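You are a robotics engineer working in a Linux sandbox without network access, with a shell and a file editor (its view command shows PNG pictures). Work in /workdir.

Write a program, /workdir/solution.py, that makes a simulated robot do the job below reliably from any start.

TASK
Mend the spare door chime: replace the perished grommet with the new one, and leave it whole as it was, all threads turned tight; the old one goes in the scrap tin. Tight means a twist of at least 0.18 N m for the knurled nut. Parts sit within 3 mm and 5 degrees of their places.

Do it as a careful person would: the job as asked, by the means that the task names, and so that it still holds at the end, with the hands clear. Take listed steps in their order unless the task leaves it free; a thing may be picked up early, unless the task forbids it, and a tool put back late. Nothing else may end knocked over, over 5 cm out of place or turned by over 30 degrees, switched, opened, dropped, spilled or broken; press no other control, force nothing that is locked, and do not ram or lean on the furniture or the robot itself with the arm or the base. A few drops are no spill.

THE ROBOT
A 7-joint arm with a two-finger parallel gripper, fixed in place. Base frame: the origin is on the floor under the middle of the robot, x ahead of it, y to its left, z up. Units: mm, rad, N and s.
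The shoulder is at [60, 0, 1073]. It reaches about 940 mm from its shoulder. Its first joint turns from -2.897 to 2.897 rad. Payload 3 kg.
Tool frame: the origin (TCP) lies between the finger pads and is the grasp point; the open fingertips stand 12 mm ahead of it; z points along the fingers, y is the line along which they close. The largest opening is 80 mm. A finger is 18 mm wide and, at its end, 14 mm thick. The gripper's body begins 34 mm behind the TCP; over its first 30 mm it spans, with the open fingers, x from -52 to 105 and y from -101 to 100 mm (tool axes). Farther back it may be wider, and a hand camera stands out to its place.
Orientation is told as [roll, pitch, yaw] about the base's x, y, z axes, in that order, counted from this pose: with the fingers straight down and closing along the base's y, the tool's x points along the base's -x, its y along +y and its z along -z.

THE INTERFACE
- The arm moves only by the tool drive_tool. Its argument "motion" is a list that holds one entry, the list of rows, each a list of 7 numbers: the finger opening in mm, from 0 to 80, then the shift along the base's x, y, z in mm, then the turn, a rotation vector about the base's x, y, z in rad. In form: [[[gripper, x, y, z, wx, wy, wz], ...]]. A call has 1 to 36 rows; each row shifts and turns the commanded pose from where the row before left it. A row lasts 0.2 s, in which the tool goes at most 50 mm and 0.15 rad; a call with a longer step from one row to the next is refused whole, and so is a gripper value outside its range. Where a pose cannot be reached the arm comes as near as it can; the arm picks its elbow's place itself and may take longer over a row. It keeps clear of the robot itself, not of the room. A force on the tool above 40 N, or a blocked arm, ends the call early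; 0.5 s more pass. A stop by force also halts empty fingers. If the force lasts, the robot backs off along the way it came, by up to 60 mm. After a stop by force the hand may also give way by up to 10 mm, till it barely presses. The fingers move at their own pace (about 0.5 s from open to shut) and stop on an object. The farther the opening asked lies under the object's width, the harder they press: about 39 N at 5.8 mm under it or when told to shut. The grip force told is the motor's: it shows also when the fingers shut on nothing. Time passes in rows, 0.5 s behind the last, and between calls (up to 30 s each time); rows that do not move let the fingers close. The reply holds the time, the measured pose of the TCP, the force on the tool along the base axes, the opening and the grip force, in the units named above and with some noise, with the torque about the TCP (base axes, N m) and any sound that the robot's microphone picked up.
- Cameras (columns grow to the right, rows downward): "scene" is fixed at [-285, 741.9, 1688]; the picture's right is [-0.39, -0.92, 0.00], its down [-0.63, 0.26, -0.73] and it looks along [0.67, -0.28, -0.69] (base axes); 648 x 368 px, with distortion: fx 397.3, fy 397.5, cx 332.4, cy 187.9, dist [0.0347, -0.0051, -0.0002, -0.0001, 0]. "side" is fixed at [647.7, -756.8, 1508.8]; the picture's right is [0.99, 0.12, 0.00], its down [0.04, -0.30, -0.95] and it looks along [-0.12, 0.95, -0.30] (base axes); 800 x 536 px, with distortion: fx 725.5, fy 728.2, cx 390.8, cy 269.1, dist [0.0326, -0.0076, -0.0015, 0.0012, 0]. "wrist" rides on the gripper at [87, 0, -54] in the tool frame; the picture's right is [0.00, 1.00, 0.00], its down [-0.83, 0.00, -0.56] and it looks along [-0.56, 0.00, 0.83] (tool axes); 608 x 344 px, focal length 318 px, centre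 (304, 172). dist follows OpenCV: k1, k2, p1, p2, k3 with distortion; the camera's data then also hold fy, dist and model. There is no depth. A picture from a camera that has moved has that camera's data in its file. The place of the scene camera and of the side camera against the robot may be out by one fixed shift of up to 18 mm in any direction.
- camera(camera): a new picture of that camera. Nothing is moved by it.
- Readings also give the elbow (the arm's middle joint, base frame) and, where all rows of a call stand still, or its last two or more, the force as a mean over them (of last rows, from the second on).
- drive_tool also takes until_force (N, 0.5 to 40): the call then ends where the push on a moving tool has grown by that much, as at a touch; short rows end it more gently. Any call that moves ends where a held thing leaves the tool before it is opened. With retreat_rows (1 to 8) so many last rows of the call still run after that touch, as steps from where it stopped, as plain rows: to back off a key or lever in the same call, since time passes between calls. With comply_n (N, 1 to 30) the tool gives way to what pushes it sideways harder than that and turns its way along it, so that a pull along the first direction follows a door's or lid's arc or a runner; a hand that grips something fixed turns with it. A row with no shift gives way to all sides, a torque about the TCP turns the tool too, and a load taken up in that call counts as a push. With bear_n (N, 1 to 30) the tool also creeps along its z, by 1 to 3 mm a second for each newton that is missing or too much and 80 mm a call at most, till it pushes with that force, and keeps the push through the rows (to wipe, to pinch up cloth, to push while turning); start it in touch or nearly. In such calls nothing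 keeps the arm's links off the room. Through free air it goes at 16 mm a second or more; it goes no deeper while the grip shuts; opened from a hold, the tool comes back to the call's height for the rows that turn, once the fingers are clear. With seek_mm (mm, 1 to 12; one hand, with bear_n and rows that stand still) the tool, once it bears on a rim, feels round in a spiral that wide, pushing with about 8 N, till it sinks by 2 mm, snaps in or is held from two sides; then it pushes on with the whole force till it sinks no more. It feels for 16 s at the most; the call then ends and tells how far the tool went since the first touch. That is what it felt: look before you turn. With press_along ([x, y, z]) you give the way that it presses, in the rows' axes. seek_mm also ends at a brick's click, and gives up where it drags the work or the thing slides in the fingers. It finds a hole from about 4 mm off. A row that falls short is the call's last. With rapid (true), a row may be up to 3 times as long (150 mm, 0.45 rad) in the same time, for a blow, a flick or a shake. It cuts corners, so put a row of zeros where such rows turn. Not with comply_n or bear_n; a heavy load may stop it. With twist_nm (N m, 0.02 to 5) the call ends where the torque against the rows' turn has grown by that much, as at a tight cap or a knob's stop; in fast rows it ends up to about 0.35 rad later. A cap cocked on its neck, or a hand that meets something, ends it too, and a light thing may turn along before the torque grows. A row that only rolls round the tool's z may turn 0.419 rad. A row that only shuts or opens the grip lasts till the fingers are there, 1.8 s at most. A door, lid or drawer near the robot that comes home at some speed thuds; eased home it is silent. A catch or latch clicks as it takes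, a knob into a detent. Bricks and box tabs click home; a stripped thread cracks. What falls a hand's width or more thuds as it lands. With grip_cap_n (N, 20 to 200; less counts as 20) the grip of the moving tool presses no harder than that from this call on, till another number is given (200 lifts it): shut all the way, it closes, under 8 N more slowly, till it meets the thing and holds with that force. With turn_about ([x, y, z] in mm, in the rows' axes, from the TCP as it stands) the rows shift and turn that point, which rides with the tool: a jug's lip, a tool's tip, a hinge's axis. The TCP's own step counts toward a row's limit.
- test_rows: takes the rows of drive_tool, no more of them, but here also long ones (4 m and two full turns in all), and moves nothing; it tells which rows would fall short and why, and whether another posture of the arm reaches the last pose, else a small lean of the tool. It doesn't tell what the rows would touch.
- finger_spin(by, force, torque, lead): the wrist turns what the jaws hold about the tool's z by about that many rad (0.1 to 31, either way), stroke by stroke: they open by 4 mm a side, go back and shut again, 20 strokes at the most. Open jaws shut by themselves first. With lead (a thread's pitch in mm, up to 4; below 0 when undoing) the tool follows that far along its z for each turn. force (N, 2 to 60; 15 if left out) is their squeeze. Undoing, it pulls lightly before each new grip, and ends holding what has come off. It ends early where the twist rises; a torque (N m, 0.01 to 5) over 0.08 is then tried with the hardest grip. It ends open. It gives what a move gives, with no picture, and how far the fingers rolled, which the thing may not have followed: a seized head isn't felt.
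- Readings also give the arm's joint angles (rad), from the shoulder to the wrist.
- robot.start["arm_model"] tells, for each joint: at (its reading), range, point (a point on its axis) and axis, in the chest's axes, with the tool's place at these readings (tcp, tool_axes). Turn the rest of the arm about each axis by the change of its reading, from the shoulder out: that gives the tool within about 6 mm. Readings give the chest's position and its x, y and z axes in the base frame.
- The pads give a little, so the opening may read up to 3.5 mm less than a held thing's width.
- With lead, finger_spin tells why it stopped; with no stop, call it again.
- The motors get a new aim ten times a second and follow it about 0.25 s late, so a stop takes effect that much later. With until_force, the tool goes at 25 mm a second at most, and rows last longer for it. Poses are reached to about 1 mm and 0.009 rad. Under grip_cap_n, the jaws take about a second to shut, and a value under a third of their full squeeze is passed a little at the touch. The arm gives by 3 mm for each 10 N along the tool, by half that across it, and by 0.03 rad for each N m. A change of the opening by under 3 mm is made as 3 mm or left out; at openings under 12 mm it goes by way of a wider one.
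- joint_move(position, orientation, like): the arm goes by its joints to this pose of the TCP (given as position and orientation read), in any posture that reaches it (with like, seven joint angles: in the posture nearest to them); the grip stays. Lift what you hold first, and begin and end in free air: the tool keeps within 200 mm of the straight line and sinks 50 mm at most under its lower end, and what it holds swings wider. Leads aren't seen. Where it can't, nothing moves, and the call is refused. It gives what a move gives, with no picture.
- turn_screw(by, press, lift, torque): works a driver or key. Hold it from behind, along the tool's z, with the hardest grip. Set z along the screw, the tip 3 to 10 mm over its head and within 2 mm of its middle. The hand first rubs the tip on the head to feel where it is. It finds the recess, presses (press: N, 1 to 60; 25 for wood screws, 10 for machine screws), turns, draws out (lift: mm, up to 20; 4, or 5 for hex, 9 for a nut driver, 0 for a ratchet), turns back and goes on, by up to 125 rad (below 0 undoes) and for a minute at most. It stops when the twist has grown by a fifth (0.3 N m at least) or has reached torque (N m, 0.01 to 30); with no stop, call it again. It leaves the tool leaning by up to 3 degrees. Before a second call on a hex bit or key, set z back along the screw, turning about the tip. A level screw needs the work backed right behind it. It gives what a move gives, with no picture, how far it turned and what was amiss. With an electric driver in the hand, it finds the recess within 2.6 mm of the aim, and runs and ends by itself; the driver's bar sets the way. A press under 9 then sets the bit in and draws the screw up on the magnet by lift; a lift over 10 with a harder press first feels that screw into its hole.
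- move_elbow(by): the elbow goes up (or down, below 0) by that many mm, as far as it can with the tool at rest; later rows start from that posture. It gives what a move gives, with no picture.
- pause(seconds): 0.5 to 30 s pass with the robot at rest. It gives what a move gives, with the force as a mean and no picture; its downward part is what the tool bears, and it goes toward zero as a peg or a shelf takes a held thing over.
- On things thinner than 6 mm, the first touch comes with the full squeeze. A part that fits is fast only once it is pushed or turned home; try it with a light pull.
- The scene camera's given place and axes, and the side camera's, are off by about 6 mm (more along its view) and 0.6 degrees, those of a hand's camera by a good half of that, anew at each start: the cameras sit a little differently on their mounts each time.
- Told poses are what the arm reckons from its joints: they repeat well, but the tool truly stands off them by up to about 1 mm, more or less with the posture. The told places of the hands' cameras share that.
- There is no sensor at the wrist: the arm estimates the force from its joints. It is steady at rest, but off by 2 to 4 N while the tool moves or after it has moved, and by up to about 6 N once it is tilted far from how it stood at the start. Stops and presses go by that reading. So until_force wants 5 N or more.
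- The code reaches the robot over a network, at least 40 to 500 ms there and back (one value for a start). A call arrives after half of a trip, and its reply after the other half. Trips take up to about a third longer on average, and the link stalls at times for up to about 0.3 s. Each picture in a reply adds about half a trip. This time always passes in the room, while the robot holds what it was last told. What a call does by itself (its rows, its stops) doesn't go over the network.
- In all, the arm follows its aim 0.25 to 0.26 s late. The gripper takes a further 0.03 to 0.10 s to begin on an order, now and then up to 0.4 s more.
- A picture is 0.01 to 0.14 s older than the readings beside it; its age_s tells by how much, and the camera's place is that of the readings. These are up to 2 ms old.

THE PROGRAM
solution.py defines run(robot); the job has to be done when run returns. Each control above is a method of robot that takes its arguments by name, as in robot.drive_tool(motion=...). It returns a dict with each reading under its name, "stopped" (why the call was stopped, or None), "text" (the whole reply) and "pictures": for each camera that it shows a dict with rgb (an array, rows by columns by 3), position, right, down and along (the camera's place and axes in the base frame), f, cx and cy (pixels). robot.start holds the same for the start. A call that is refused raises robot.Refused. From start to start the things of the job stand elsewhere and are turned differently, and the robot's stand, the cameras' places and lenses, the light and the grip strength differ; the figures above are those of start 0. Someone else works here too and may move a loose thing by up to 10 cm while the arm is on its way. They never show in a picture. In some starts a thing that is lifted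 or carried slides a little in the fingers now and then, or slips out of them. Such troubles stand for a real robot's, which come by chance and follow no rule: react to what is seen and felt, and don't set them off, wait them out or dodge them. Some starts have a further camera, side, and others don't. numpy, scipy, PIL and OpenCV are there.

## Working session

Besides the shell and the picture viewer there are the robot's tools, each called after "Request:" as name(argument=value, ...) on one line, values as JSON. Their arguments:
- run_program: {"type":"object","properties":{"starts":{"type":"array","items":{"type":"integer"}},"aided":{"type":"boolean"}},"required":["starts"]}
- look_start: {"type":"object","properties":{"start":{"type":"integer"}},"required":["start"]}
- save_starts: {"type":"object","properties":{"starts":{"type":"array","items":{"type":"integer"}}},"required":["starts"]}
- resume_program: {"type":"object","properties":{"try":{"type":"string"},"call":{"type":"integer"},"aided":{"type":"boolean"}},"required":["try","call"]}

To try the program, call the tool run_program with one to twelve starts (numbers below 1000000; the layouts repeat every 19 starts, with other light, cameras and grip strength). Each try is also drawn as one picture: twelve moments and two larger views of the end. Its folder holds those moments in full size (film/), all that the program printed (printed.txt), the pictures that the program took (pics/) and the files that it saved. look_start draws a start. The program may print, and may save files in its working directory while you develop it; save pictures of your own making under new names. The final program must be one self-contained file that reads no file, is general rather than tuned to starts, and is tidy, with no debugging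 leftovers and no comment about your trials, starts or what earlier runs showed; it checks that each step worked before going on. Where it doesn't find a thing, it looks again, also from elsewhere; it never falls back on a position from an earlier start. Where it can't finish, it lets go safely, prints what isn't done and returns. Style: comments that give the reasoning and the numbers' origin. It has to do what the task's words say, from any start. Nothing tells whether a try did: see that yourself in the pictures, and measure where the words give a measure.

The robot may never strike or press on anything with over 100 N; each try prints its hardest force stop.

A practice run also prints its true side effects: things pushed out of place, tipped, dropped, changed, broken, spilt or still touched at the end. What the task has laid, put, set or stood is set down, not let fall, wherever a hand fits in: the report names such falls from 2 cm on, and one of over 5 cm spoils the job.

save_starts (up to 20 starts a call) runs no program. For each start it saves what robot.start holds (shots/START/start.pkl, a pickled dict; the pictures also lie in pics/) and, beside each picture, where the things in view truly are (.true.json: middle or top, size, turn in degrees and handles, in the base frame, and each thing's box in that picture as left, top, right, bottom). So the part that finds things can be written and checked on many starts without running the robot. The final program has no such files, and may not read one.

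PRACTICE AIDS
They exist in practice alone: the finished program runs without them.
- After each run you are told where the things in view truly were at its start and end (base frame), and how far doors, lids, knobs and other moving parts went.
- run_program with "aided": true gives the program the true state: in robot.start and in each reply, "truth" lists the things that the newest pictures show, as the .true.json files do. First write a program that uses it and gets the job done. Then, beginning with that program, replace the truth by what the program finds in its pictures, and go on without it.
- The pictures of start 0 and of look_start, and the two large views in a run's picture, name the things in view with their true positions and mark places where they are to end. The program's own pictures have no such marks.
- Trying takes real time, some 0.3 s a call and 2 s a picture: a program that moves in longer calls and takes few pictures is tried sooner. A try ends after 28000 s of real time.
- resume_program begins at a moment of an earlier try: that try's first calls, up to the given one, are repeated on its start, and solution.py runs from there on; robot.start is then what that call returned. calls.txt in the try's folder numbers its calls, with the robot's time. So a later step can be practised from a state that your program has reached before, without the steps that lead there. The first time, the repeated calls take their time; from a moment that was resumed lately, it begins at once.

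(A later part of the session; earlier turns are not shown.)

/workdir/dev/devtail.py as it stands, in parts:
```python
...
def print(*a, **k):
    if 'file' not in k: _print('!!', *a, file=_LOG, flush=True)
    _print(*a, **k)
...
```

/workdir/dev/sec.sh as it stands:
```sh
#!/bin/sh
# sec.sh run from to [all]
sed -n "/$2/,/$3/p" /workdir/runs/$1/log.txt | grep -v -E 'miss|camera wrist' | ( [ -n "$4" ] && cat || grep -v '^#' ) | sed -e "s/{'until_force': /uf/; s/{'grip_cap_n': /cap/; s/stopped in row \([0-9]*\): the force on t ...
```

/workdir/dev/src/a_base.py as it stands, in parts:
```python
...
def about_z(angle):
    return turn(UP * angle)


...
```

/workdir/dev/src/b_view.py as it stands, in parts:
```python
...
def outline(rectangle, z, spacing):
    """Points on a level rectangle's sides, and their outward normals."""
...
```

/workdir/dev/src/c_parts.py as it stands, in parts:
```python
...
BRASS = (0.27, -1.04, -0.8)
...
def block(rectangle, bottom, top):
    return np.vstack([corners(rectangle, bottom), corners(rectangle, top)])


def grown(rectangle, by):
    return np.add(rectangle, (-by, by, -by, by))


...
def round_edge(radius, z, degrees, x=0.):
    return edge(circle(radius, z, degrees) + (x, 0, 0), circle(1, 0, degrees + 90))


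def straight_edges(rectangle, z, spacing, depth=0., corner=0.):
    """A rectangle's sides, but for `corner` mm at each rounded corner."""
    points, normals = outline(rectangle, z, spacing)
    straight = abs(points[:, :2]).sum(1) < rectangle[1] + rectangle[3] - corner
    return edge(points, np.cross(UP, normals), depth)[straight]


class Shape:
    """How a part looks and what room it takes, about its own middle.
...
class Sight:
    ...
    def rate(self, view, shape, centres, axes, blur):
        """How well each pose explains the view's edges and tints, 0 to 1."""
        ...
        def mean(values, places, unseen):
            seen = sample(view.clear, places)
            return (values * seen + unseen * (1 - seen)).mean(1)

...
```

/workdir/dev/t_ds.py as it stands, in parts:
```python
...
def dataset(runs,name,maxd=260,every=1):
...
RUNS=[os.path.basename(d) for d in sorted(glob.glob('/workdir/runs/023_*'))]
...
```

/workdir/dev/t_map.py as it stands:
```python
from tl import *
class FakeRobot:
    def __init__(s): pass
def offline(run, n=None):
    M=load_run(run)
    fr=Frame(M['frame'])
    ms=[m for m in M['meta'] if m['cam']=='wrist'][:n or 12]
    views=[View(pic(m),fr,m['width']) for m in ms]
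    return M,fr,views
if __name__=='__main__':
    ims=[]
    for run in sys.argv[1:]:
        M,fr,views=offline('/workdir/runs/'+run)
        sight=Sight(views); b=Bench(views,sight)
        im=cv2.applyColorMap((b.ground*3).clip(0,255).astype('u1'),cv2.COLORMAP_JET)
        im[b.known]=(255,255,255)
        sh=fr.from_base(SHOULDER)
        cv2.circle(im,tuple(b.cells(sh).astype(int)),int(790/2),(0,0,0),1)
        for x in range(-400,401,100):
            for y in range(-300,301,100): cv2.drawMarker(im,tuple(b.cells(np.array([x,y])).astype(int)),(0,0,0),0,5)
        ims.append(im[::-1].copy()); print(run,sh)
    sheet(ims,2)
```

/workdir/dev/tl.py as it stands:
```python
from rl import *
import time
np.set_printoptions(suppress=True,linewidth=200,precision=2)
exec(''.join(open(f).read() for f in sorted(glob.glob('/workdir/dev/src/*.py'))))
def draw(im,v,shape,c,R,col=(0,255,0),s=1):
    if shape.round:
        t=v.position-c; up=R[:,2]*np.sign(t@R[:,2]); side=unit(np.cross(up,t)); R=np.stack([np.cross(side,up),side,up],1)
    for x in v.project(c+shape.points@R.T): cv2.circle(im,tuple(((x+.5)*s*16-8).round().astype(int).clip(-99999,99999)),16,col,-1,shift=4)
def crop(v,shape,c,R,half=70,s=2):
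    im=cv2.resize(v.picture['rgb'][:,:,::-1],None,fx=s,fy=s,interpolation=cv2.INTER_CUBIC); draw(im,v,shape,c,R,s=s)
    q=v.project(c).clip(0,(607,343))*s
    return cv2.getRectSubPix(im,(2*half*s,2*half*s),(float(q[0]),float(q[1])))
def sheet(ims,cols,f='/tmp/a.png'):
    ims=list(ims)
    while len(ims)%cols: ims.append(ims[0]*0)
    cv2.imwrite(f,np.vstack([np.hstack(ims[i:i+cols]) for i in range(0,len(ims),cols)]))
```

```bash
            # Taken the same way each time, it goes back most exactly.
            for (index, grip), side, follow in product(
                    enumerate(shape.grips), (-1, 1), (1, 0) if abs(roll) > 0.09 else (0,)):
                yield (0.15 * index + 0.3 * (side > 0) + abs(roll) * (1 - follow) * 4,
                       part.centre + part.axes @ (grip * (side, 1, 1)),
                       yaw + np.pi * (side < 0), side * roll * follow)
            return
        if np.sin(part.lean) > 0.25:    # across its axis, which stays square
            yaws = np.arctan2(up[1], up[0]) + np.array([0, np.pi])
        else:
            yaws = np.radians(np.arange(0, 360, 15))
        for yaw, x in product(yaws, (0, -4, 4)):
            yield (0.1 * abs(wrap(yaw - FACING)) + 0.1 * abs(x),
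                   part.centre + about_z(yaw)[:, 0] * x, yaw, 0.)

    def grasps(self, part):
        """Poses at which the open fingers stand round a part, the best first."""
        shape, bench = part.shape, self.bench
        cloud = hand_points(shape.opening)
        tight, wide = bench.heights(part), bench.heights(part, 4)
        options = []
        for (cost, middle, yaw, roll), tilt, aside in product(
                self.grips(part), self.TILTS, (0, 1.5 - shape.gap, shape.gap - 1.5)):
            tool = attitude(yaw, tilt, roll)
            # The tips reach down to the part's underside, or nearly.
            pose = Pose(middle + tool @ (0, aside, shape.grip_height / 2 - TIPS),
                        yaw, tilt, roll)
            lift = max(0.8 - bench.clearance(tight, cloud, [pose])[0], 0.5)
            pose = pose.raised(lift)
            x, _, z = (middle - pose.position) @ tool
            # Where the part slopes between the fingers, its low side counts.
            if not shape.round:
                z += abs(part.axes[:, 1] @ tool[:, 2]) * shape.grip_width / 2
            if abs(x) > 5 or z > TIPS + 0.5 or not self.within_reach(pose):
                continue
            hold = Hold(part.centre, part.axes, pose.position, tool)
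            # Lean that laying it down could not take out costs most.
            left = abs(hold.tilt - np.clip(hold.tilt, *self.TILTS[[0, -1]]))
            cost += (4 * max(left - 0.3, 0) + abs(hold.tilt) + 0.5 * abs(tilt)
                     + 0.05 * lift + 0.3 * max(z - TIPS + 2.5, 0) + 0.5 * bool(aside)
                     + 0.3 * (bench.clearance(wide, cloud, [pose])[0] < 0))
            options.append((cost, pose, hold))
        return [option[1:] for option in sorted(options, key=lambda o: o[0])]

    def has_room(self, shape, heights, pose):
        return self.within_reach(pose) and self.bench.clearance(
            heights, hand_points(shape.opening), [pose]) > -0.5

    def choose_grasp(self, part, goals=()):
        """The best (pose, goal) in reach, or None.

        `goals` are (middle, yaw) pairs; the grip has to suit one of them.
        """
        heights = self.bench.heights(part)

        def options():
            for pose, hold in self.grasps(part):
                if not goals:
                    yield [pose], None
                for goal in goals:
                    if self.has_room(part.shape, heights, hold.level_pose(*goal)):
                        yield [pose, hold.level_pose(*goal)], goal
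                        break

        return next(((poses[0], goal) for poses, goal in islice(options(), 25)
                     if self.can_visit(*poses)), None)

    def drag(self, part):
        """Slide a part to a more open place, with the fingertips on its top."""
        arm, bench, body = self.arm, self.bench, part.body
        heights = bench.heights(part)
        scale = 1 - (4, 4, 0) / part.shape.size
        inner = part.centre + (part.shape.body * scale) @ part.axes.T
        allowed = np.maximum(inner[:, 2] + 1, bench.under(heights, inner))
        crowd, ways = bench.heights(part, 16), []
        for heading in np.arange(16) * np.pi / 8:
            for length in range(4, 41, 4):
                way = about_z(heading)[:, 0] * length
                floor = bench.under(heights, inner + way)
                if (floor > allowed).any():     # it cannot be dragged uphill
                    break
                ways.append((bench.under(crowd, body + way).mean() - floor.min()
                             + 0.05 * length + 2 * (length < 12), way))
        cloud, presses = hand_points(0.), []
        for cost, way in sorted(ways, key=lambda option: option[0])[:6]:
            for grip, yaw, tilt in product(part.shape.grips, np.arange(12) * np.pi / 6,
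                                           (0., 0.3, 0.6)):
                middle = part.centre + part.axes @ grip
                top = body[np.linalg.norm((body - middle)[:, :2], axis=1) < 12, 2].max()
                pose = Pose(at_height(middle, top + TIPS), yaw, tilt)
                gap = bench.clearance(heights, cloud, pose.steps_to(pose.moved(way), 4))
                if gap.min() > -1 and self.within_reach(pose):
                    presses.append((cost + tilt + 0.1 * np.linalg.norm(grip)
                                    - 0.3 * min(gap.min(), 10), pose, way))
        for _, pose, way in sorted(presses, key=lambda option: option[0])[:12]:
            if self.can_visit(pose, pose.moved(way)):
                self.go(pose.raised(15))
                arm.set_fingers(0.)
                arm.feel_to(pose.position[2] - 10)
                arm.drive(arm.rows([arm.aim.moved(way)], 2.), bear_n=7)
                arm.resync()
                arm.shift(UP * 25, step=5.)
                part.centre = part.centre + way
                return

    def reach_for(self, part, goals=()):
        """Bring the open fingers round a part; gives the goal chosen."""
        arm = self.arm
        for _ in range(3):
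            choice = self.choose_grasp(part, goals)
            if not choice:
                if not part.is_home(7):
                    self.drag(part)
                part.lose()
                raise Trouble(f'the fingers cannot get round the {part.name}')
            pose, goal = choice
            self.go(pose.raised(self.HOVER))
            arm.set_fingers(part.shape.opening)
            expected = part.centre
            self.expect(part, arm.look())
            if apart(part.centre, expected) < 3:
                break
        pose = arm.unwound(pose.moved(part.centre - expected))
        arm.follow([pose.raised(15)])
        if arm.feel_to(pose.position[2], step=4.,
                       aside=(pose.position - arm.aim.position)[:2]):
            if arm.position[2] > pose.position[2] + 2.5:
                arm.follow([pose.raised(self.HOVER)], step=10.)
                part.lose()
                raise Trouble(f'a finger met something beside the {part.name}')
            arm.shift(UP * 0.5)
        # Much of it is hidden now; if it has gone, the grip will tell.
        self.still_there(part, arm.look(), 0.42)
        return goal

    def close_on(self, part):
        arm = self.arm
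        # The full grip would squash a grommet by 6 mm, and its hole with it.
        arm.set_fingers(0., gently=part.shape.through)
        # Rigid parts read up to 1 mm under their width, rubber up to 4.
        width, least = arm.width, -5.5 if part.shape.through else -2.5
        if not least < width - part.shape.grip_width < 1.5:
            arm.set_fingers(part.shape.opening)
            arm.follow([arm.aim.raised(self.HOVER)], step=10.)
            if width < 2:
                part.ghosts.append(part.centre)
            part.lose()
            raise Trouble(f'the fingers closed to {width} mm on the {part.name}')
        arm.held_width, self.held, part.ghosts = width, part, []
        self.hold = Hold(part.centre, part.axes, arm.position, arm.axes)

    def held_pose(self):
        """The centre and the axes of the held part."""
        tool = self.arm.axes
        return self.arm.position + tool @ self.hold.offset, tool @ self.hold.axes

    def has_slid(self):
        """Look whether the held part has slid; if so, correct the hold."""
        arm, shape = self.arm, self.held.shape
        views = [View(arm.look().picture, arm.frame)]
        still, moved = (
            self.sight.fit(views, shape, *self.held_pose(), spread, arm.axes)
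            for spread in ((0, 0, 0.3, 0, 0.01, 0),
                           (0 if shape.round else 1.5, 0, 4, 0, 0.06, 0)))
        slid = moved[0] > still[0] + 0.05
        if slid:
            self.hold = Hold(*moved[1:], arm.position, arm.axes)
        return slid

    def take(self, part, goals=()):
        """Grip a part and ease it off whatever it sits on."""
        goal = self.reach_for(part, goals)
        self.close_on(part)
        # A cap takes up to 25 N, for which the arm gives by some 12 mm.
        self.arm.shift(UP * 20, step=3., give=20.)
        return goal

    def note_slip(self):
        """The held part has fallen; it will lie somewhere below the hand."""
        part, (centre, axes) = self.held, self.held_pose()
        self.held = part.centre = None
        floor = self.bench.under(self.bench.heights(part), centre + part.shape.body)
        rest = np.median(floor) + part.shape.size[2] / 2
        part.last_known, part.axes = at_height(centre, min(centre[2], rest)), axes
        # It may stick up where the map knows of nothing.
        for _ in range(2):
            self.arm.feel_to(centre[2] + 70, force=15., step=5.)

    def let_go(self, z):
        """Open the fingers round a part whose middle should be at height z."""
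        part, self.held = self.held, None
        centre, part.axes = self.held_pose()
        part.centre, part.axes = at_height(centre, z), about_z(part.yaw)
        self.arm.set_fingers(part.shape.opening)

    def free_places(self, part):
        """Places on bare wood for a small part, the best first."""
        bench = self.bench
        heights = bench.heights(part)
        room = bench.room(heights, self.kept_free.values())[::4, ::4]
        places = np.dstack([bench.places, heights])[::4, ::4]
        out, way = (np.linalg.norm((places - point)[..., :2], axis=2) for point in (
            self.arm.frame.from_base(SHOULDER), self.arm.position - (0, 50, 0)))
        cost = way + 8 * np.maximum(34 - room, 0) + 3 * np.maximum(out - 700, 0)
        usable = room > part.shape.size[0] / 2 + 7
        return places[usable][np.argsort(cost[usable])]

    def round_pose(self, centre, slack=0.):
        """A tool pose that stands the held round part at `centre`, or None.

        It may lean by `slack` more than the hand's range of tilt forces it to.
        """
        shape, hold = self.held.shape, self.hold
        heights = self.bench.heights(self.held, 4)
        radius, _, half = shape.size / 2
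        best = np.clip(hold.tilt, *self.TILTS[[0, -1]])
        tilts = [best] + [tilt for tilt in self.TILTS if abs(tilt - best) < slack]
        for tilt, swing in sorted(
                product(tilts, np.radians(np.arange(-165, 181, 15))),
                key=lambda option: 20 * abs(option[0] - best) + abs(option[1])):
            lean = abs(hold.tilt - tilt)
            rise = radius * np.sin(lean) + half * abs(np.cos(lean)) - half
            pose = hold.pose(centre + UP * rise, FACING + swing, tilt)
            # If the fingertips land first, the part drops the last bit.
            drop = 4 + 6 * np.sin(lean)
            if self.has_room(shape, heights - drop, pose) and self.can_visit(pose):
                return pose
        return None

    def lay(self, centre, pose):
        """Set the held part down by touch; False if something is in the way."""
        arm, part = self.arm, self.held
        self.go(pose.raised(18))
        self.has_slid()
        # The arm gives by some 3 mm before it feels the touch.
        arm.feel_to(pose.position[2] - 9)
        # A part that has slid in the fingers lands early, by up to its height.
        if arm.position[2] > pose.position[2] + 12:
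            return False
        self.let_go(centre[2])
        arm.shift(UP * self.HOVER, step=10.)
        if abs(self.hold.tilt - pose.tilt) > 0.1 or not self.still_there(part, arm.look()):
            part.lose()
        return True

    def park(self):
        """Stand the held round part on a free place."""
        part, blocked = self.held, []
        for place in self.free_places(part)[:400:4]:
            if all(apart(place, other) > 40 for other in blocked):
                centre = place + UP * part.shape.size[2] / 2
                pose = self.round_pose(centre)
                if pose and self.lay(centre, pose):
                    return
                blocked.append(place)
        raise Trouble(f'there is no free place for the {part.name}')
E
python3 - <<'E'
s=open('src/e_hand.py').read()
s=s.replace('''        part, self.held = self.held, None
        centre, part.axes = self.held_pose()
''','''        part, self.held = self.held, None
        centre, part.axes = self.held_pose()
''')
open('src/e_hand.py','w').write(s)
s=open('src/a_base.py').read()
s=s.replace("import islice, product","import chain, islice, product")
open('src/a_base.py','w').write(s)
s=open('src/c_parts.py').read()
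s+='''
    def locate(self, views, shape, centre, axes):
        """The same for a part that may have tumbled; its z ends pointing up."""
        if shape.round:
            spread, blurs = np.array([4, 4, 3, 0.2, 0.2, 0]), (2.5, 1.1)
        else:
            spread, blurs = np.array([12, 12, 8, 0.15, 0.15, 0.15]), (6, 2.5)
        fits = []
        for widen in (0.3, 1, 1.5, 2):
            change = self.random.normal(size=(1000, 6)) * spread * widen
            seeds = (Rotation.random(1000, self.random).as_matrix() if shape.round
                     else turn(change[:, 3:]) @ axes)
            _, *rough = self.fit(views, shape, centre + change[:, :3], seeds,
                                 spread * min(widen, 1), blurs=blurs)
            fits.append(self.fit(views, shape, *rough, spread * 0.3))
        rating, centre, axes = max(fits, key=lambda fit: fit[0])
        return rating, centre, axes if axes[2, 2] > 0 else axes * (1, -1, -1)

    def shows_hole(self, views, shape, centre, axes):
        """Whether a round part's blind hole is in the end that its z points to."""
        votes = 0.
        for view in views:
            facing = unit(view.position - centre) @ axes[:, 2]
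            end = np.sign(facing) * shape.size[2] / 2
            middle, ring = (np.median(sample(view.tint, view.project(
                centre + circle(radius, end, np.arange(0, 360, 30)) @ axes.T))[:, 2])
                for radius in (1., 0.33 * shape.size[0]))
            # A hole is darker than the face round it by over a third.
            votes += facing * abs(facing) * (2 if ring - middle > 0.35 else -1)
        return votes > 0
'''
open('src/c_parts.py','w').write(s)

s=open('src/f_job.py').read()
s=s.replace("TIGHT = 0.3         #","TIGHT = 0.27        #").replace("ATTEMPTS = 8        #","ATTEMPTS = 10       #")
s=s.replace('''            (Part(name, shape, (0, y, PLATE_TOP + 14)),
             [Part('old grommet', SOUND, (x, y, PLATE_TOP + 5.5)) for x in (-peg, peg)],
             [Part('keeper cap', CAP, (x, y, PLATE_TOP + 24)) for x in (-peg, peg)])''','''            (Part(name, shape, (0, y, 36)),
             [Part('old grommet', SOUND, (x, y, 27.5)) for x in (-peg, peg)],
             [Part('keeper cap', CAP, (x, y, 45.5)) for x in (-peg, peg)])''')
s=s.replace("grid(np.add(SHELL, (4, -4, 4, -4)), 0, 12.)","grid(grown(SHELL, -4), 0, 12.)")
s=s.replace("for x in (0, -12, 12)]","for x in (0, -12, 12, -24, 24)]").replace("corners((-84, 84, -30, 30))","corners((-90, 90, -30, 30))")
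s=s.replace("np.arange(-115, -64, 10))[0] for z","np.arange(-115, -64, 10)) for z")
a=s.index("    def clear(")
s=s[:a]+'''    def clear(self, *areas, but=None):
        """Move the small parts away that lie in or beside the given areas."""
        bench = self.bench
        taken = cv2.dilate(np.any([bench.footprint(area) for area in areas],
                                  axis=0).astype('f4'), disc(10))
        for part in self.lying_about():
            if part is not but and bench.under(taken, part.centre):
                self.take(part)
                self.park()
                self.recover()

    def lying_about(self):
        return [part for part in self.bench.parts
                if part.shape.round and not part.is_home(self.LOOSE + 3)]

    def make_ready(self, part):
        """Regrip a part till it stands so that it can be taken to its place."""
        for _ in range(6):
            if part.lean < 0.05 and (part.shape.round or self.choose_grasp(
                    part, [(part.home, 0.)])):
                return
            self.put_aside(self.take(part, self.rests.get(part, ())))
            self.recover()
        raise Trouble(f'the {part.name} does not come to lie right')

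    # -- taking apart

    def go_to_nut(self, rise, yaw=FACING):
        """Open fingers round the nut, where it stands `rise` mm over its seat."""
        arm = self.arm
        pose = Pose(self.nut.home + UP * (6.5 + rise), yaw)
        arm.follow([arm.unwound(pose)], step=10.)

    def spin_nut(self, angle, force, rise):
        arm = self.arm
        self.go_to_nut(rise)
        arm.read(self.robot.finger_spin(by=angle, lead=np.sign(angle), force=force))
        arm.resync()
        arm.set_fingers(NUT.opening)

    def undo_nut(self):
        arm, nut = self.arm, self.nut
        if not nut.is_home(self.LOOSE + 3):
            return
        self.reach_for(nut)
        rise = nut.centre[2] - nut.home[2]
        for _ in range(8):
            if rise >= self.LOOSE - 1:
                self.go_to_nut(self.LOOSE)
                nut.centre = at_height(nut.centre, nut.home[2] + self.LOOSE)
                self.close_on(nut)
                if not arm.feel_to(arm.position[2] + 12, force=10.):
                    self.park()
                    return
                self.held = None
                arm.set_fingers(NUT.opening)
            # Two turns at a time, as the hand creeps upwards while it spins.
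            # The thread's pitch is 1 mm.
            self.spin_nut(-12.6, 25 if rise else 45, rise)
            rise = min(rise + 2, self.LOOSE)
        raise Trouble('the nut does not come off its stud')

    def remove(self, part):
        """Lift the cover or the bar off and lay it on its resting place."""
        # Somebody may have put a small part there.
        for small in self.lying_about():
            for view in self.look_at(small.centre, FACING, 0.2, 160):
                self.expect(small, view)
        self.clear(corners(FLANGE), self.kept_free[part])
        self.put_aside(self.take(part, self.rests[part]))

    def pull_cap(self, cap):
        if cap.is_home(5):
            self.clear(corners(FLANGE))
            self.take(cap)
            self.park()

    def in_tin(self, part):
        place = (part.centre - self.tin.centre) @ self.tin.axes
        return (abs(place) < (44, 32, 12)).all()

    def lay_in_tin(self):
        """Set the held grommet down in the tin, upright if the reach allows."""
        tin = self.tin
        for view in self.look_at(tin.centre, FACING, 0., 160):
            self.expect(tin, view)
        for slack, x in product((0., 0.25, 0.45), (0, -10, 10)):
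            # The tin's floor lies 4 mm above the bench.
            centre = at_height(tin.centre + tin.axes[:, 0] * x, 4 + 5)
            pose = self.round_pose(centre, slack)
            if pose:
                return self.lay(centre, pose)
        return False

    def scrap_old(self):
        old, tin = self.old, self.tin
        if not self.in_tin(old):
            self.clear(corners(FLANGE), but=old)
            self.take(old)
            if not self.lay_in_tin():
                tin.lose()
                raise Trouble('the hand does not get into the tin')
            self.recover()
        for view in self.look_at(tin.centre, FACING, 0.3, 200):
            self.expect(tin, view)
            self.expect(old, view)
        if not self.in_tin(old):
            raise Trouble('the old grommet lies beside the tin')

    # -- putting together

    def lower_home(self, meets, proud):
        """Lower the held part over its peg or stud, and let go of it.

        It meets that `meets` mm above its seat, and is to stay `proud` mm up.
        """
        arm, part = self.arm, self.held

        def pose(rise):
            centre = part.home + UP * rise
            if part.shape.round:
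                return self.hold.pose(centre, FACING, self.hold.tilt)
            return self.hold.level_pose(centre, 0.)

        def left():
            return arm.position[2] - pose(proud).position[2]

        self.go(pose(meets + 14))
        if self.has_slid():
            if abs(self.hold.tilt - arm.aim.tilt) > 0.1:
                raise Trouble(f'the {part.name} has turned in the fingers')
            arm.follow([arm.unwound(pose(meets + 14))], step=5.)
        # Short moves on the way down steer out the joints' friction.
        for rise in (10, 7.5, 5, 3):
            goal = pose(meets + rise).position
            if arm.feel_to(goal[2], aside=0.6 * (goal - arm.position)[:2]):
                break
        else:
            arm.feel_to(pose(proud - 7).position[2])
        if left() > 2.5:
            self.has_slid()
        if left() > 2.5:
            # Rubber takes some 10 N to slide down its peg.
            arm.drive([[0.] * 7] * 2, bear_n=15 if part is self.new else 8, seek_mm=4)
            arm.resync()
            arm.feel_to(pose(proud - 7).position[2], force=8.)
        # A few mm may be left because the part has slid in the fingers.
        if left() > (meets - proud) * 0.6:
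            raise Trouble(f'the {part.name} does not go down to its place')
        self.let_go(part.home[2] + proud)

    def check_home(self, part):
        if not self.examine(part, part.home, np.eye(3)):
            part.lose()
        if not part.is_home():
            raise Trouble(f'the {part.name} does not sit in its place')

    def bring_home(self, part, meets, proud=0.):
        if not part.is_home(proud + 2.5):
            self.clear(corners(FLANGE), but=part)
            self.make_ready(part)
            self.take(part, () if part.shape.round else [(part.home, 0.)])
            self.lower_home(meets, proud)

    def fit_grommet(self):
        self.bring_home(self.new, PEG_TOP - self.new.home[2] + 5)
        self.check_home(self.new)

    def fit_bar(self):
        self.bring_home(self.bar, PEG_TOP - self.bar.home[2] + 3)
        self.check_home(self.bar)

    def fit_cap(self, cap):
        arm = self.arm
        self.bring_home(cap, PEG_TOP - cap.home[2] + 6.5, 2.)
        # Pressed with the shut fingertips, it cannot slide in the grip.
        pressed = Pose(cap.home + UP * (7.8 + TIPS), FACING)
        self.go(pressed.raised(12))
        arm.set_fingers(0.)
        arm.shift(-UP * 4, step=2.)
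        idle = arm.force[2]
        arm.feel_to(pressed.position[2] - 4)
        for _ in range(20):
            # It takes up to 25 N, and the reading may be 4 N out.
            if 'snap' in arm.heard or arm.force[2] - idle > 30:
                break
            arm.shift(-UP, give=25.)
        self.check_home(cap)

    def fit_cover(self):
        # The stud first meets the underside of its top, 58 mm over its rim.
        self.bring_home(self.cover, STUD_TOP - 55)
        self.check_home(self.cover)

    def wring_nut(self, yaw):
        """One stroke with the hardest grip; True if the nut was tight."""
        arm = self.arm
        # The joints' friction is part of the torque reading. After a first
        # small turn the same way, it no longer adds to the reading's rise.
        for swing in (0.06, 0.):
            self.go_to_nut(0., yaw + swing)
        arm.set_fingers(0.)
        tight = not arm.drive([[0.] * 6 + [-0.03]] * 12, twist_nm=self.TIGHT)
        arm.resync()
        # Going on till the pads slide over the knurls gives all the hand has.
        arm.follow([Pose(arm.position, arm.aim.yaw - 0.8)])
        arm.set_fingers(NUT.opening)
        return tight

    def fit_nut(self):
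        arm, nut = self.arm, self.nut
        self.bring_home(nut, STUD_TOP - RIB_TOP, self.LOOSE)
        arm.set_fingers(NUT.opening)
        if apart(arm.position, nut.home) > 5:
            self.go(Pose(nut.home + UP * 30, FACING))
        for rise in np.arange(nut.centre[2] - nut.home[2], 0.8, -2):
            self.spin_nut(12.6, 15, rise)
        nut.centre = nut.home
        strokes = []
        for count in range(12):
            strokes.append(self.wring_nut(FACING + 0.8 - 0.07 * (count % 4)))
            if sum(strokes[-3:]) >= 2:
                self.check_home(nut)
                return
        nut.lose()
        raise Trouble('the nut does not get tight')

    # -- the whole

    def attempt(self, task, step):
        for _ in range(self.ATTEMPTS):
            try:
                self.recover()
                step()
                return True
            except Slipped:
                print(f'{task}: the {self.held.name} slipped out of the fingers')
                self.note_slip()
            except (Trouble, self.robot.Refused) as trouble:
                print(f'{task}: {trouble}')
        return False

    def withdraw(self):
        """Set down what may still be held, and take the hand clear."""
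        arm = self.arm
        if self.held:
            arm.held_width = None
            arm.feel_to(5.)
            arm.set_fingers(self.held.shape.opening)
        arm.feel_to(max(arm.position[2], 200), force=15., step=5.)

    def work(self):
        steps = self.steps()
        while steps and self.attempt(*steps[0]):
            del steps[0]
        self.withdraw()
        print('Not done: ' + '; '.join(task for task, _ in steps) if steps
              else 'The chime is mended.')


def run(robot):
    Job(robot).work()
'''
open('src/f_job.py','w').write(s)

s=open('devtail.py').read()
a=s.index("_wrapm(Sight, 'fit'"); b=s.index("_print = print")
s=s[:a]+'''_FITS = []
_wrapm(Sight, 'fit', lambda s, r, *a, **k: (_DEV.__setitem__('fit', r), _FITS.append(r), _FITS.__delitem__(slice(0, -4))))
_wrapm(Sight, 'locate', lambda s, r, *a, **k: _DEV.__setitem__('loc', r))
_wrapm(Scout, 'still_there', lambda s, r, part, view, *a: log('  still', part.name, r, 'rating', float(_DEV['fit'][0]), _DEV['fit'][1], _true(s, part, _DEV['fit'][1])))
def _ex(s, r, part, c, a):
    f = _DEV.get('loc')
    if f: log('  examine', part.name, r, 'rating', float(f[0]), f[1], 'lean', round(float(np.degrees(np.arccos(min(1, abs(f[2][2, 2])))))), round(float(np.degrees(part.lean))), 'yaw', round(float(np.degrees(part.yaw))), _true(s, part, f[1]))
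    _META[-1].update(examined=(part.name, c, a, r, f))
_wrapm(Scout, 'examine', _ex, lambda s, *a: _DEV.__setitem__('loc', None))
_wrapm(Scout, 'spot_in', lambda s, r, view, part: log('  spot', part.name, [(round(float(x[0]), 2), np.round(x[1]).tolist()) for x in r[:3]]))
def _tool_true(s):
    near = s.arm.position
    c = [t for t in _truths(s) if t[0] == _NAMES[s.held.name]]
    if not c: return 'no truth'
    t = min(c, key=lambda t: np.linalg.norm(t[1] - near))
    return f'TRUE {np.round((t[1] - near) @ s.arm.axes, 1)} tilt {t[2]} yaw {t[3]} (hand yaw {np.degrees(s.arm.aim.yaw):.0f} tilt {np.degrees(s.arm.aim.tilt):.0f} w {s.arm.width})'
def _hf(s, f):
    h = Hold(f[1], f[2], s.arm.position, s.arm.axes); return f'{f[0]:.2f} {np.round(h.offset, 1)} {np.degrees(h.tilt):.1f}'
_wrapm(Worker, 'has_slid', lambda s, r, *a, **k: (log('  hold', s.held.name, 'SLID' if r else '', 'still', _hf(s, _FITS[-2]), 'moved', _hf(s, _FITS[-1]), _tool_true(s)), _META[-1].update(held=s.held.name, offset=s.hold.offset.copy(), hold_axes=s.hold.axes.copy())))
np.set_printoptions(suppress=True)
_wrapm(Job, 'wring_nut', lambda s, r, y: log('  twist', r, s.arm.reply['finger_force']))
_wrapm(Scout, 'go', None, lambda s, p: log('  go', p.position, *[round(float(np.degrees(x))) for x in p[1:]]))
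_wrapm(Worker, 'drag', None, lambda s, p: log('  DRAG', p.name))
_wrapm(Arm, 'follow', lambda s, r, *a, **k: log('#     miss', s.position - s.aim.position, Rotation.from_matrix(s.axes @ s.aim.axes.T).as_rotvec() * 100))
def _att(s, task, step):
    log('==', task, 'call', _DEV['n'], 'cpu', round(_time.process_time())); _DEV['task'] = task
_wrapm(Job, 'attempt', None, _att)
'''+s[b:]
open('devtail.py','w').write(s)
E
./build.sh && python3 -m pyflakes ../solution.py 2>/dev/null | head; grep -n "Slipped" -A1 src/a_base.py | head -4
```

```text
1900 ../solution.py
31:class Slipped(Trouble):
32-    """The held part is no longer between the fingers."""
--
196:                raise Slipped
```

Request:
run_program(starts=[14], aided=true)

```text
start 14: the program ran to its end; ended at 973 s after 686 calls; force stops 0; side effects: none; picture: runs/024_start14/film.png
truly, at the start (base frame, mm): new grommet middle [363.0, 552.0, 917.0], turned 112.0 degrees; chime cover middle [476.0, 617.0, 945.0], turned -45.0 degrees; knurled nut middle [476.0, 617.0, 984.0], turned -45.0 degrees; chime scrap top [298.0, 773.0, 904.0], turned -13.0 degrees
truly, at the end (base frame, mm): new grommet middle [414.0, 620.0, 928.0], turned 53.0 degrees; chime cover middle [476.0, 617.0, 945.0], turned -45.0 degrees; knurled nut middle [476.0, 617.0, 984.0], turned -39.0 degrees; perished grommet middle [298.0, 773.0, 909.0], turned -45.0 degrees; chime scrap top [299.0, 772.0, 904.0], turned -12.0 degrees; torch middle [550.0, 833.0, 922.0], turned -155.0 degrees; scrap tin middle [299.0, 772.0, 914.0], turned -12.0 degrees; tape measure middle [699.0, 770.0, 933.0], turned 165.0 degrees; battery tester spring contact middle [647.0, 366.0, 925.0], slid to -0.0 (shut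 0.0, open 6.0); rubber mallet middle [868.0, 543.0, 929.0], turned 143.0 degrees; battery tester middle [684.0, 359.0, 915.0], turned -53.0 degrees; battery tester button middle [677.0, 328.0, 920.0], slid to -0.0 (shut 0.0, open 2.0); wall anchor middle [468.0, 1001.0, 1089.0], turned 153.0 degrees; workbench right drawer middle [621.0, 490.0, 731.0], slid to 0.0 (shut 0.0, open 370.0); anchors drawer of the organizer middle [457.0, 1036.0, 1099.0], slid to 0.0 (shut 0.0, open 110.0); spackle tub middle [709.0, 795.0, 1423.0], turned -23.0 degrees
truly, parts that move: battery tester spring contact slides from 0 (shut) to 6 (open) mm: -0 at the start, -0 to -0 on the way, -0 at the end; battery tester button slides from 0 (shut) to 2 (open) mm: -0 at the start, -0 to -0 on the way, -0 at the end; anchors drawer of the organizer slides from 0 (shut) to 110 (open) mm: 0 at the start, 0 to 0 on the way, 0 at the end; faucet drawer of the organizer slides from 0 (shut) to 110 (open) mm: 0 at the start, 0 to 0 on the way, 0 at the end; washers drawer of the organizer slides from 0 (shut) to 110 (open) mm: -0 at the start, -0 to -0 on the way, -0 at the end; spare drawer of the organizer slides from 0 (shut) to 110 (open) mm: 0 at the start, 0 to 0 on the way, 0 at the end; felt drawer of the organizer slides from 0 (shut) to 110 (open) mm: 0 at the start, 0 to 0 on the way, 0 at the end; workbench right drawer slides from 0 (shut) to 370 (open) mm: 0 at the start, 0 to 0 on the way, 0 at the end
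find places for the cover and the bar: the new grommet is nowhere to be seen
The chime is mended.
```

```bash
cd /workdir/dev && W=190 ./sec.sh 024_start14 'find the chime' 'ZZZ' | grep -v '^  go' | head -120
```

```text
== find the chime call 0 cpu 1
== find places for the cover and the bar call 54 cpu 8
  spot scrap tin [(0.68, [-238.0, -14.0, 13.0])]
  examine scrap tin True rating 0.67 [-235.9   -14.46   13.  ] lean 0 0 yaw 32 true-est [-0.1 -1.2  0.9] tilt 0 yaw 32
  spot new grommet [(0.77, [-33.0, -126.0, 16.0])]
  spot new grommet [(0.74, [-33.0, -127.0, 18.0]), (0.6, [-47.0, -137.0, 36.0])]
  spot new grommet [(0.73, [-31.0, -126.0, 16.0]), (0.65, [-52.0, -124.0, 35.0])]
  spot new grommet [(0.77, [-34.0, -129.0, 17.0])]
  spot new grommet [(0.73, [-31.0, -128.0, 15.0])]
  spot new grommet []
  spot new grommet [(0.77, [-33.0, -126.0, 17.0])]
  spot new grommet [(0.76, [-34.0, -126.0, 16.0]), (0.6, [-16.0, -130.0, 37.0])]
  spot new grommet [(0.74, [-33.0, -126.0, 17.0]), (0.6, [-14.0, -123.0, 36.0])]
  spot new grommet [(0.64, [-36.0, -127.0, 16.0])]
  spot new grommet [(0.79, [-34.0, -127.0, 16.0])]
  spot new grommet [(0.77, [-34.0, -127.0, 17.0])]
  spot new grommet [(0.74, [-29.0, -126.0, 15.0]), (0.65, [-53.0, -124.0, 36.0])]
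  spot new grommet [(0.77, [-33.0, -126.0, 16.0])]
  spot new grommet [(0.77, [-34.0, -126.0, 17.0]), (0.6, [-18.0, -130.0, 36.0])]
  spot new grommet [(0.74, [-35.0, -126.0, 16.0]), (0.61, [-16.0, -123.0, 36.0])]
  spot new grommet [(0.66, [-35.0, -128.0, 15.0])]
  spot new grommet [(0.74, [-34.0, -127.0, 18.0]), (0.58, [-47.0, -137.0, 36.0])]
  spot new grommet [(0.73, [-31.0, -127.0, 16.0]), (0.65, [-52.0, -125.0, 35.0])]
  spot new grommet [(0.77, [-33.0, -126.0, 16.0])]
  spot new grommet [(0.77, [-34.0, -126.0, 16.0]), (0.6, [-17.0, -130.0, 36.0])]
  spot new grommet [(0.75, [-34.0, -127.0, 16.0]), (0.6, [-17.0, -123.0, 35.0])]
  spot new grommet [(0.66, [-36.0, -127.0, 15.0])]
!! find places for the cover and the bar: the new grommet is nowhere to be seen
  spot new grommet [(0.77, [-33.0, -126.0, 17.0])]
  examine new grommet True rating 0.76 [ -32.8  -126.18   17.39] lean 2 0 yaw -62 true-est [-1.   0.2 -0.5] tilt 0 yaw 157
== undo the nut call 201 cpu 16
  still knurled nut True rating 0.63 [ 0.46 -0.35 82.5 ] true-est [-0.3  0.3  1.4] tilt 0 yaw 0
  still knurled nut True rating 0.59 [ 0.13 -0.49 82.5 ] true-est [-0.   0.4  0.4] tilt 0 yaw 0
  hold knurled nut  still 0.54 [0.5 0.  6.3] -1.3 moved 0.56 [ 0.5 -0.   6. ] 0.2 TRUE [0.  0.8 5.6] tilt 0 yaw 6 (hand yaw 90 tilt -0 w 25.3)
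  still knurled nut True rating 0.66 [-168.36 -107.75    7.5 ] true-est [-0.5 -0.6  1.4] tilt 0 yaw 6
== lift the cover off call 233 cpu 17
  still new grommet True rating 0.79 [ -32.7  -125.89   17.  ] true-est [-1.1 -0.  -0.1] tilt 0 yaw 157
  still knurled nut True rating 0.65 [-168.49 -107.89    7.5 ] true-est [-0.3 -0.4  1.4] tilt 0 yaw 6
  still cover True rating 0.7 [-0.08  0.07 45.  ] true-est [ 0.2 -0.1 -0.1] tilt 0 yaw 0
  still cover True rating 0.56 [ 0.04 -0.11 45.  ] true-est [ 0.1  0.1 -0.1] tilt 0 yaw 0
  hold cover  still 0.56 [ 0.8 -0.  30.4] -0.1 moved 0.56 [ 0.8  0.  30.4] -0.1 TRUE [ 0.5 -0.  30.1] tilt 0 yaw -90 (hand yaw 90 tilt -0 w 39.9)
  still cover True rating 0.7 [202.23 -35.37  30.  ] true-est [-0.6 -0.7 -0.1] tilt 0 yaw -90
== find the perished grommet call 262 cpu 18
== pull the first keeper cap off call 270 cpu 19
  still keeper cap True rating 0.72 [-45.33 -42.05  45.5 ] true-est [-0.5  0.3  0.4] tilt 0 yaw 0
  still keeper cap True rating 0.65 [-45.7  -41.96  45.5 ] true-est [-0.1  0.2  0.4] tilt 0 yaw 0
  hold keeper cap  still 0.55 [-0.4  0.   6.7] 1.2 moved 0.55 [-0.4  0.   6.7] 1.2 TRUE [-0.2  0.4  5.8] tilt 0 yaw 0 (hand yaw 90 tilt 0 w 16.2)
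  still keeper cap True rating 0.73 [-167.87 -157.39    6.25] true-est [-0.2  0.3  0.7] tilt 0 yaw 0
== pull the second keeper cap off call 292 cpu 20
  still keeper cap True rating 0.69 [ 46.68 -42.49  45.5 ] true-est [-0.6  0.7  0.4] tilt 0 yaw 0
  still keeper cap True rating 0.58 [ 46.03 -41.75  45.5 ] true-est [ 0.1 -0.   0.4] tilt 0 yaw 0
  hold keeper cap  still 0.56 [-1.2 -0.   6.3] 1.8 moved 0.56 [-1.2 -0.   6.3] 1.8 TRUE [-1.2  0.9  5.7] tilt 0 yaw -1 (hand yaw 90 tilt 0 w 16.2)
  still keeper cap True rating 0.74 [ 168.08 -164.44    6.25] true-est [-0.3 -0.3  0.7] tilt 0 yaw -1
== lift the tone bar off call 314 cpu 21
  still new grommet True rating 0.79 [ -32.75 -125.94   17.  ] true-est [-1.   0.  -0.1] tilt 0 yaw 157
  still knurled nut True rating 0.64 [-168.46 -108.1     7.5 ] true-est [-0.4 -0.2  1.4] tilt 0 yaw 6
  still keeper cap True rating 0.79 [-167.89 -156.48    6.25] true-est [-0.2 -0.6  0.7] tilt 0 yaw 0
  still keeper cap True rating 0.78 [ 168.09 -164.02    6.25] true-est [-0.3 -0.7  0.7] tilt 0 yaw -1
  still new grommet True rating 0.76 [ -32.98 -125.98   17.  ] true-est [-0.8  0.  -0.1] tilt 0 yaw 157
  still new grommet True rating 0.66 [ -33.24 -125.79   17.  ] true-est [-0.5 -0.1 -0.1] tilt 0 yaw 157
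  hold new grommet  still 0.60 [ 0.1 -0.   8.5] 0.4 moved 0.61 [ 0.1 -0.   8.5] 1.0 TRUE [0.6 0.8 7.7] tilt 0 yaw 97 (hand yaw 90 tilt 0 w 23.7)
  still new grommet True rating 0.79 [-216.65 -173.44    5.  ] true-est [-0.2  0.1 -0.1] tilt 0 yaw 97
  still long bar True rating 0.56 [  0.33 -42.02  36.  ] true-est [-0.9  0.2 -0.1] tilt 0 yaw 0
  still long bar True rating 0.44 [  0.36 -41.65  36.  ] true-est [-0.9 -0.1 -0.1] tilt 0 yaw 0
  hold long bar  still 0.42 [-25.5   0.   11.5] -1.8 moved 0.43 [-26.8   0.   12. ] -1.3 TRUE [-26.1   0.2   9.8] tilt 0 yaw 0 (hand yaw 180 tilt 0 w 18.9)
  still long bar True rating 0.58 [ -36.38 -133.63   27.  ] true-est [-0.9 -0.1 -0.1] tilt 0 yaw 0
== put the old grommet in the tin call 373 cpu 23
  still old grommet True rating 0.68 [-45.63 -42.95  27.5 ] true-est [-0.2  1.2  0.4] tilt 0 yaw 0
  still old grommet True rating 0.52 [-45.93 -42.57  27.5 ] true-est [0.1 0.8 0.4] tilt 0 yaw 0
  still scrap tin True rating 0.69 [-235.68  -15.72   14.  ] true-est [-0.4  0.  -0.1] tilt 0 yaw 32
  hold old grommet  still 0.58 [-0.9 -0.   7.6] 3.7 moved 0.58 [-0.9 -0.   7.6] 3.6 TRUE [-1.2 -0.2  8.3] tilt 6 yaw 0 (hand yaw 90 tilt -6 w 25.3)
  examine old grommet True rating 0.7 [-234.9   -15.58    9.55] lean 3 0 yaw 4 true-est [-1.1 -0.1 -0.6] tilt 0 yaw 0
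  still scrap tin True rating 0.68 [-233.93  -15.71   14.  ] true-est [-0.7  0.  -0.1] tilt 0 yaw 33
  still old grommet True rating 0.75 [-235.54  -14.98    9.  ] true-est [-0.5 -0.7 -0.1] tilt 0 yaw 0
== fit the new grommet call 421 cpu 25
  still new grommet True rating 0.79 [-216.46 -173.68    5.  ] true-est [-0.4  0.3 -0.1] tilt 0 yaw 97
  still new grommet True rating 0.68 [-216.69 -173.34    5.  ] true-est [-0.2 -0.  -0.1] tilt 0 yaw 97
  hold new grommet  still 0.63 [-0.9  0.   8. ] 1.5 moved 0.63 [-0.9 -0.   8. ] 1.7 TRUE [-0.5  0.2  7.8] tilt 0 yaw 97 (hand yaw 90 tilt 0 w 23.5)
  examine new grommet True rating 0.76 [-45.92 -42.19  28.51] lean 6 0 yaw -167 true-est [ 0.1  0.4 -0.6] tilt 0 yaw 97
== put the tone bar back call 455 cpu 28
  still long bar True rating 0.57 [ -36.38 -133.63   27.  ] true-est [-0.9 -0.1 -0.1] tilt 0 yaw 0
  still long bar True rating 0.45 [ -36.25 -133.44   27.  ] true-est [-1.  -0.3 -0.1] tilt 0 yaw 0
  hold long bar  still 0.44 [-25.6   0.   11.6] -1.4 moved 0.45 [-26.8  -0.   12.1] -0.7 TRUE [-26.5  -0.4   9.5] tilt 0 yaw 0 (hand yaw 180 tilt 0 w 18.9)
  examine long bar True rating 0.64 [  0.11 -42.18  34.34] lean 3 0 yaw 0 true-est [ 0.  -0.3  1.6] tilt 0 yaw 0
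== press the first keeper cap on call 490 cpu 31
  still keeper cap True rating 0.73 [-167.85 -156.85    6.25] true-est [-0.3 -0.3  0.7] tilt 0 yaw 0
  still keeper cap True rating 0.63 [-168.05 -157.24    6.25] true-est [-0.1  0.1  0.7] tilt 0 yaw 0
  hold keeper cap  still 0.52 [ 0.2 -0.   6.4] 2.4 moved 0.52 [0.2 0.  6.4] 2.4 TRUE [-0.3  0.8  5.7] tilt 0 yaw 0 (hand yaw 90 tilt 0 w 16.2)
  hold keeper cap  still 0.60 [ 0.2 -0.   6.5] 1.4 moved 0.60 [ 0.2 -0.   6.6] 2.1 TRUE [-0.   0.6  5.3] tilt 1 yaw 0 (hand yaw 90 tilt 0 w 16.2)
  examine keeper cap True rating 0.77 [-45.61 -42.14  45.58] lean 0 0 yaw -90 true-est [-0.2  0.3  0.4] tilt 0 yaw 0
== press the second keeper cap on call 541 cpu 33
  still keeper cap True rating 0.75 [ 168.17 -164.5     6.25] true-est [-0.4 -0.2  0.7] tilt 0 yaw -1
  still keeper cap True rating 0.69 [ 167.98 -164.62    6.25] true-est [-0.2 -0.1  0.7] tilt 0 yaw -1
  hold keeper cap  still 0.47 [0.6 0.  6.3] 0.8 moved 0.47 [0.6 0.  5.9] 3.2 TRUE [0.3 0.1 6. ] tilt 0 yaw -1 (hand yaw 90 tilt 0 w 16.2)
  examine keeper cap True rating 0.78 [ 46.22 -42.04  45.45] lean 2 0 yaw -70 true-est [-0.1  0.3  0.5] tilt 0 yaw 0
== put the cover back call 591 cpu 35
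  still cover True rating 0.7 [202.15 -35.28  30.  ] true-est [-0.5 -0.8 -0.1] tilt 0 yaw -90
  still cover True rating 0.55 [202.08 -35.72  30.  ] true-est [-0.4 -0.3 -0.1] tilt 0 yaw -90
  hold cover SLID still 0.40 [ 0.5 -0.  31.9] 2.1 moved 0.60 [ 0.3 -0.  37.2] -0.3 TRUE [ 0.6  0.3 36.7] tilt 0 yaw -1 (hand yaw 180 tilt 0 w 39.8)
  examine cover True rating 0.86 [ 0.74  0.51 43.91] lean 0 0 yaw 0 true-est [-0.6 -0.6  1. ] tilt 0 yaw 0
== screw the nut on tight call 623 cpu 37
  still knurled nut True rating 0.65 [-168.34 -107.95    7.5 ] true-est [-0.5 -0.4  1.4] tilt 0 yaw 6
  still knurled nut True rating 0.53 [-168.47 -108.24    7.5 ] true-est [-0.4 -0.1  1.4] tilt 0 yaw 6
  hold knurled nut  still 0.63 [0.9 0.  5.1] 0.1 moved 0.63 [ 0.9 -0.   5.1] 0.1 TRUE [-0.2  0.2  4.7] tilt 0 yaw 6 (hand yaw 90 tilt 0 w 25.3)
  twist False 0.0
  twist True 0.0
  twist True 0.0
  examine knurled nut True rating 0.65 [-0.29 -0.2  82.7 ] lean 3 0 yaw -51 true-est [0.4 0.1 1.2] tilt 0 yaw 6
!! The chime is mended.
```

```bash
cd /workdir/dev && W=230 ./sec.sh 024_start14 'examine scrap' 'undo the nut' all | head -16; cat > t_bar.py <<'E'
from t_ds import *
D=[d for d in dataset(RUNS[:8]+['024_start14'],'long tone bar',330) if d['tilt']==0 and d['c'][2]<30]
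D=D[::max(1,len(D)//50)]; print(len(D), np.percentile([d['d'] for d in D],[0,25,50,75,100]))
def shp(L,W,H,zt,hr=3.2):
    face=-L/2,L/2,-W/2,W/2
    edges=[straight_edges(face,zt,6,depth=H)]+[round_edge(hr,zt,np.arange(0,360,30),x) for x in(-46,46)]
    return Shape((L,W,H),BRASS,edges,[outline(grown(face,-4),3,12)[0]],[outline(grown(face,7),0,12)[0]],[block(face,-3,3)])
rng=np.random.default_rng(0)
sh=np.array([(x,y,0) for x in np.arange(-1,1.1,.5) for y in np.arange(-1,1.1,.25)])
def score(s): return np.mean([d['sight'].rate(d['view'],s,d['c']+sh@about_z(d['yaw']).T,np.tile(about_z(d['yaw']),(len(sh),1,1)),1.1).max() for d in D])
base=[160,20,6,3,3.2]
for rep in range(2):
  for i,vals in enumerate([np.arange(158,162.1,1),np.arange(18,21.1,.5),np.arange(4,8.1,1),np.arange(1.5,4.6,.5),np.arange(2.4,3.7,.3)]):
    sc=[score(shp(*(base[:i]+[v]+base[i+1:]))) for v in vals]; base[i]=vals[int(np.argmax(sc))]
    if rep: print(i,vals,np.round(np.array(sc)*100,1))
print(base)
ims=[cv2.resize(crop(d['view'],shp(*base),d['c'],about_z(d['yaw']),130,2),(400,400)) for d in D[::len(D)//6][:6]]
sheet(ims,3)
E
python3 t_bar.py
```

```text
  examine scrap tin True rating 0.67 [-235.9   -14.46   13.  ] lean 0 0 yaw 32 true-est [-0.1 -1.2  0.9] tilt 0 yaw 32
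  spot new grommet [(0.77, [-33.0, -126.0, 16.0])]
# 71 test would fall short: row 2, 3, 4, 5, 6, 7, 8 (row 2: joint 4 at its end (1 is at the shoulder); short by 21.0 mm and 0.07 rad; another posture of the arm
# 72 test would fall short: row 2, 3, 4, 5, 6, 7, 8 (row 2: joint 4 at its end (1 is at the shoulder); short by 24.0 mm and 0.07 rad; another posture of the arm
# 73 test would fall short: row 2, 3, 4, 5, 6, 7, 8 (row 2: joint 4 at its end (1 is at the shoulder); short by 24.0 mm and 0.087 rad; another posture of the ar
# 74 test would fall short: row 2, 3, 4, 5, 6, 7, 8 (row 2: joint 4 at its end (1 is at the shoulder); short by 25.0 mm and 0.087 rad; another posture of the ar
# 75 test would fall short: row 2, 3, 4, 5, 6, 7, 8, 9 (row 2: joint 4 at its end (1 is at the shoulder); short by 24.0 mm and 0.209 rad; another posture of the
# 76 test would fall short: row 2, 3, 4, 5, 6, 7, 8, 9 (row 2: joint 4 at its end (1 is at the shoulder); short by 28.0 mm and 0.209 rad; another posture of the
# 77 test would fall short: row 2, 3, 4, 5, 6, 7, 8, 9 (row 2: joint 4 at its end (1 is at the shoulder); short by 28.0 mm and 0.192 rad; another posture of the
# 78 test would fall short: row 2, 3, 4, 5, 6, 7, 8, 9 (row 2: joint 4 at its end (1 is at the shoulder); short by 27.0 mm and 0.14 rad; another posture of the 
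# 79 test would fall short: row 2, 3, 4, 5, 6, 7, 8 (row 2: joint 4 at its end (1 is at the shoulder); short by 14.0 mm and 0.035 rad; another posture of the ar
# 80 test would fall short: row 2, 3, 4, 5, 6, 7, 8 (row 2: joint 4 at its end (1 is at the shoulder); short by 13.0 mm and 0.035 rad; another posture of the ar
# 81 test would fall short: row 2, 3, 4, 5, 6, 7, 8 (row 2: joint 4 at its end (1 is at the shoulder); short by 17.0 mm and 0.0 rad; another posture of the arm 
# 82 test would fall short: row 2, 3, 4, 5, 6, 7, 8 (row 2: joint 4 at its end (1 is at the shoulder); short by 22.0 mm and 0.035 rad; another posture of the ar
# 83 test would fall short: row 2, 3, 4, 5, 6, 7, 8 (row 2: joint 4 at its end (1 is at the shoulder); short by 13.0 mm and 0.052 rad; another posture of the ar
# 84 test would fall short: row 2, 3, 4, 5, 6, 7, 8 (row 2: joint 4 at its end (1 is at the shoulder); short by 19.0 mm and 0.07 rad; another posture of the arm
57 [ 44.95 113.26 157.22 258.65 323.5 ]
0 [158. 159. 160. 161. 162.] [57.4 57.3 57.2 56.9 56.5]
1 [18.  18.5 19.  19.5 20.  20.5 21. ] [51.7 54.1 56.3 57.4 57.2 55.7 53.3]
2 [4. 5. 6. 7. 8.] [57.3 57.4 57.4 57.3 57.1]
3 [1.5 2.  2.5 3.  3.5 4.  4.5] [55.7 56.8 57.3 57.4 57.  56.2 55.2]
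4 [2.4 2.7 3.  3.3 3.6] [55.8 57.  57.3 57.4 56.6]
[np.float64(158.0), np.float64(19.5), np.float64(6.0), np.float64(3.0), np.float64(3.2999999999999994)]
```

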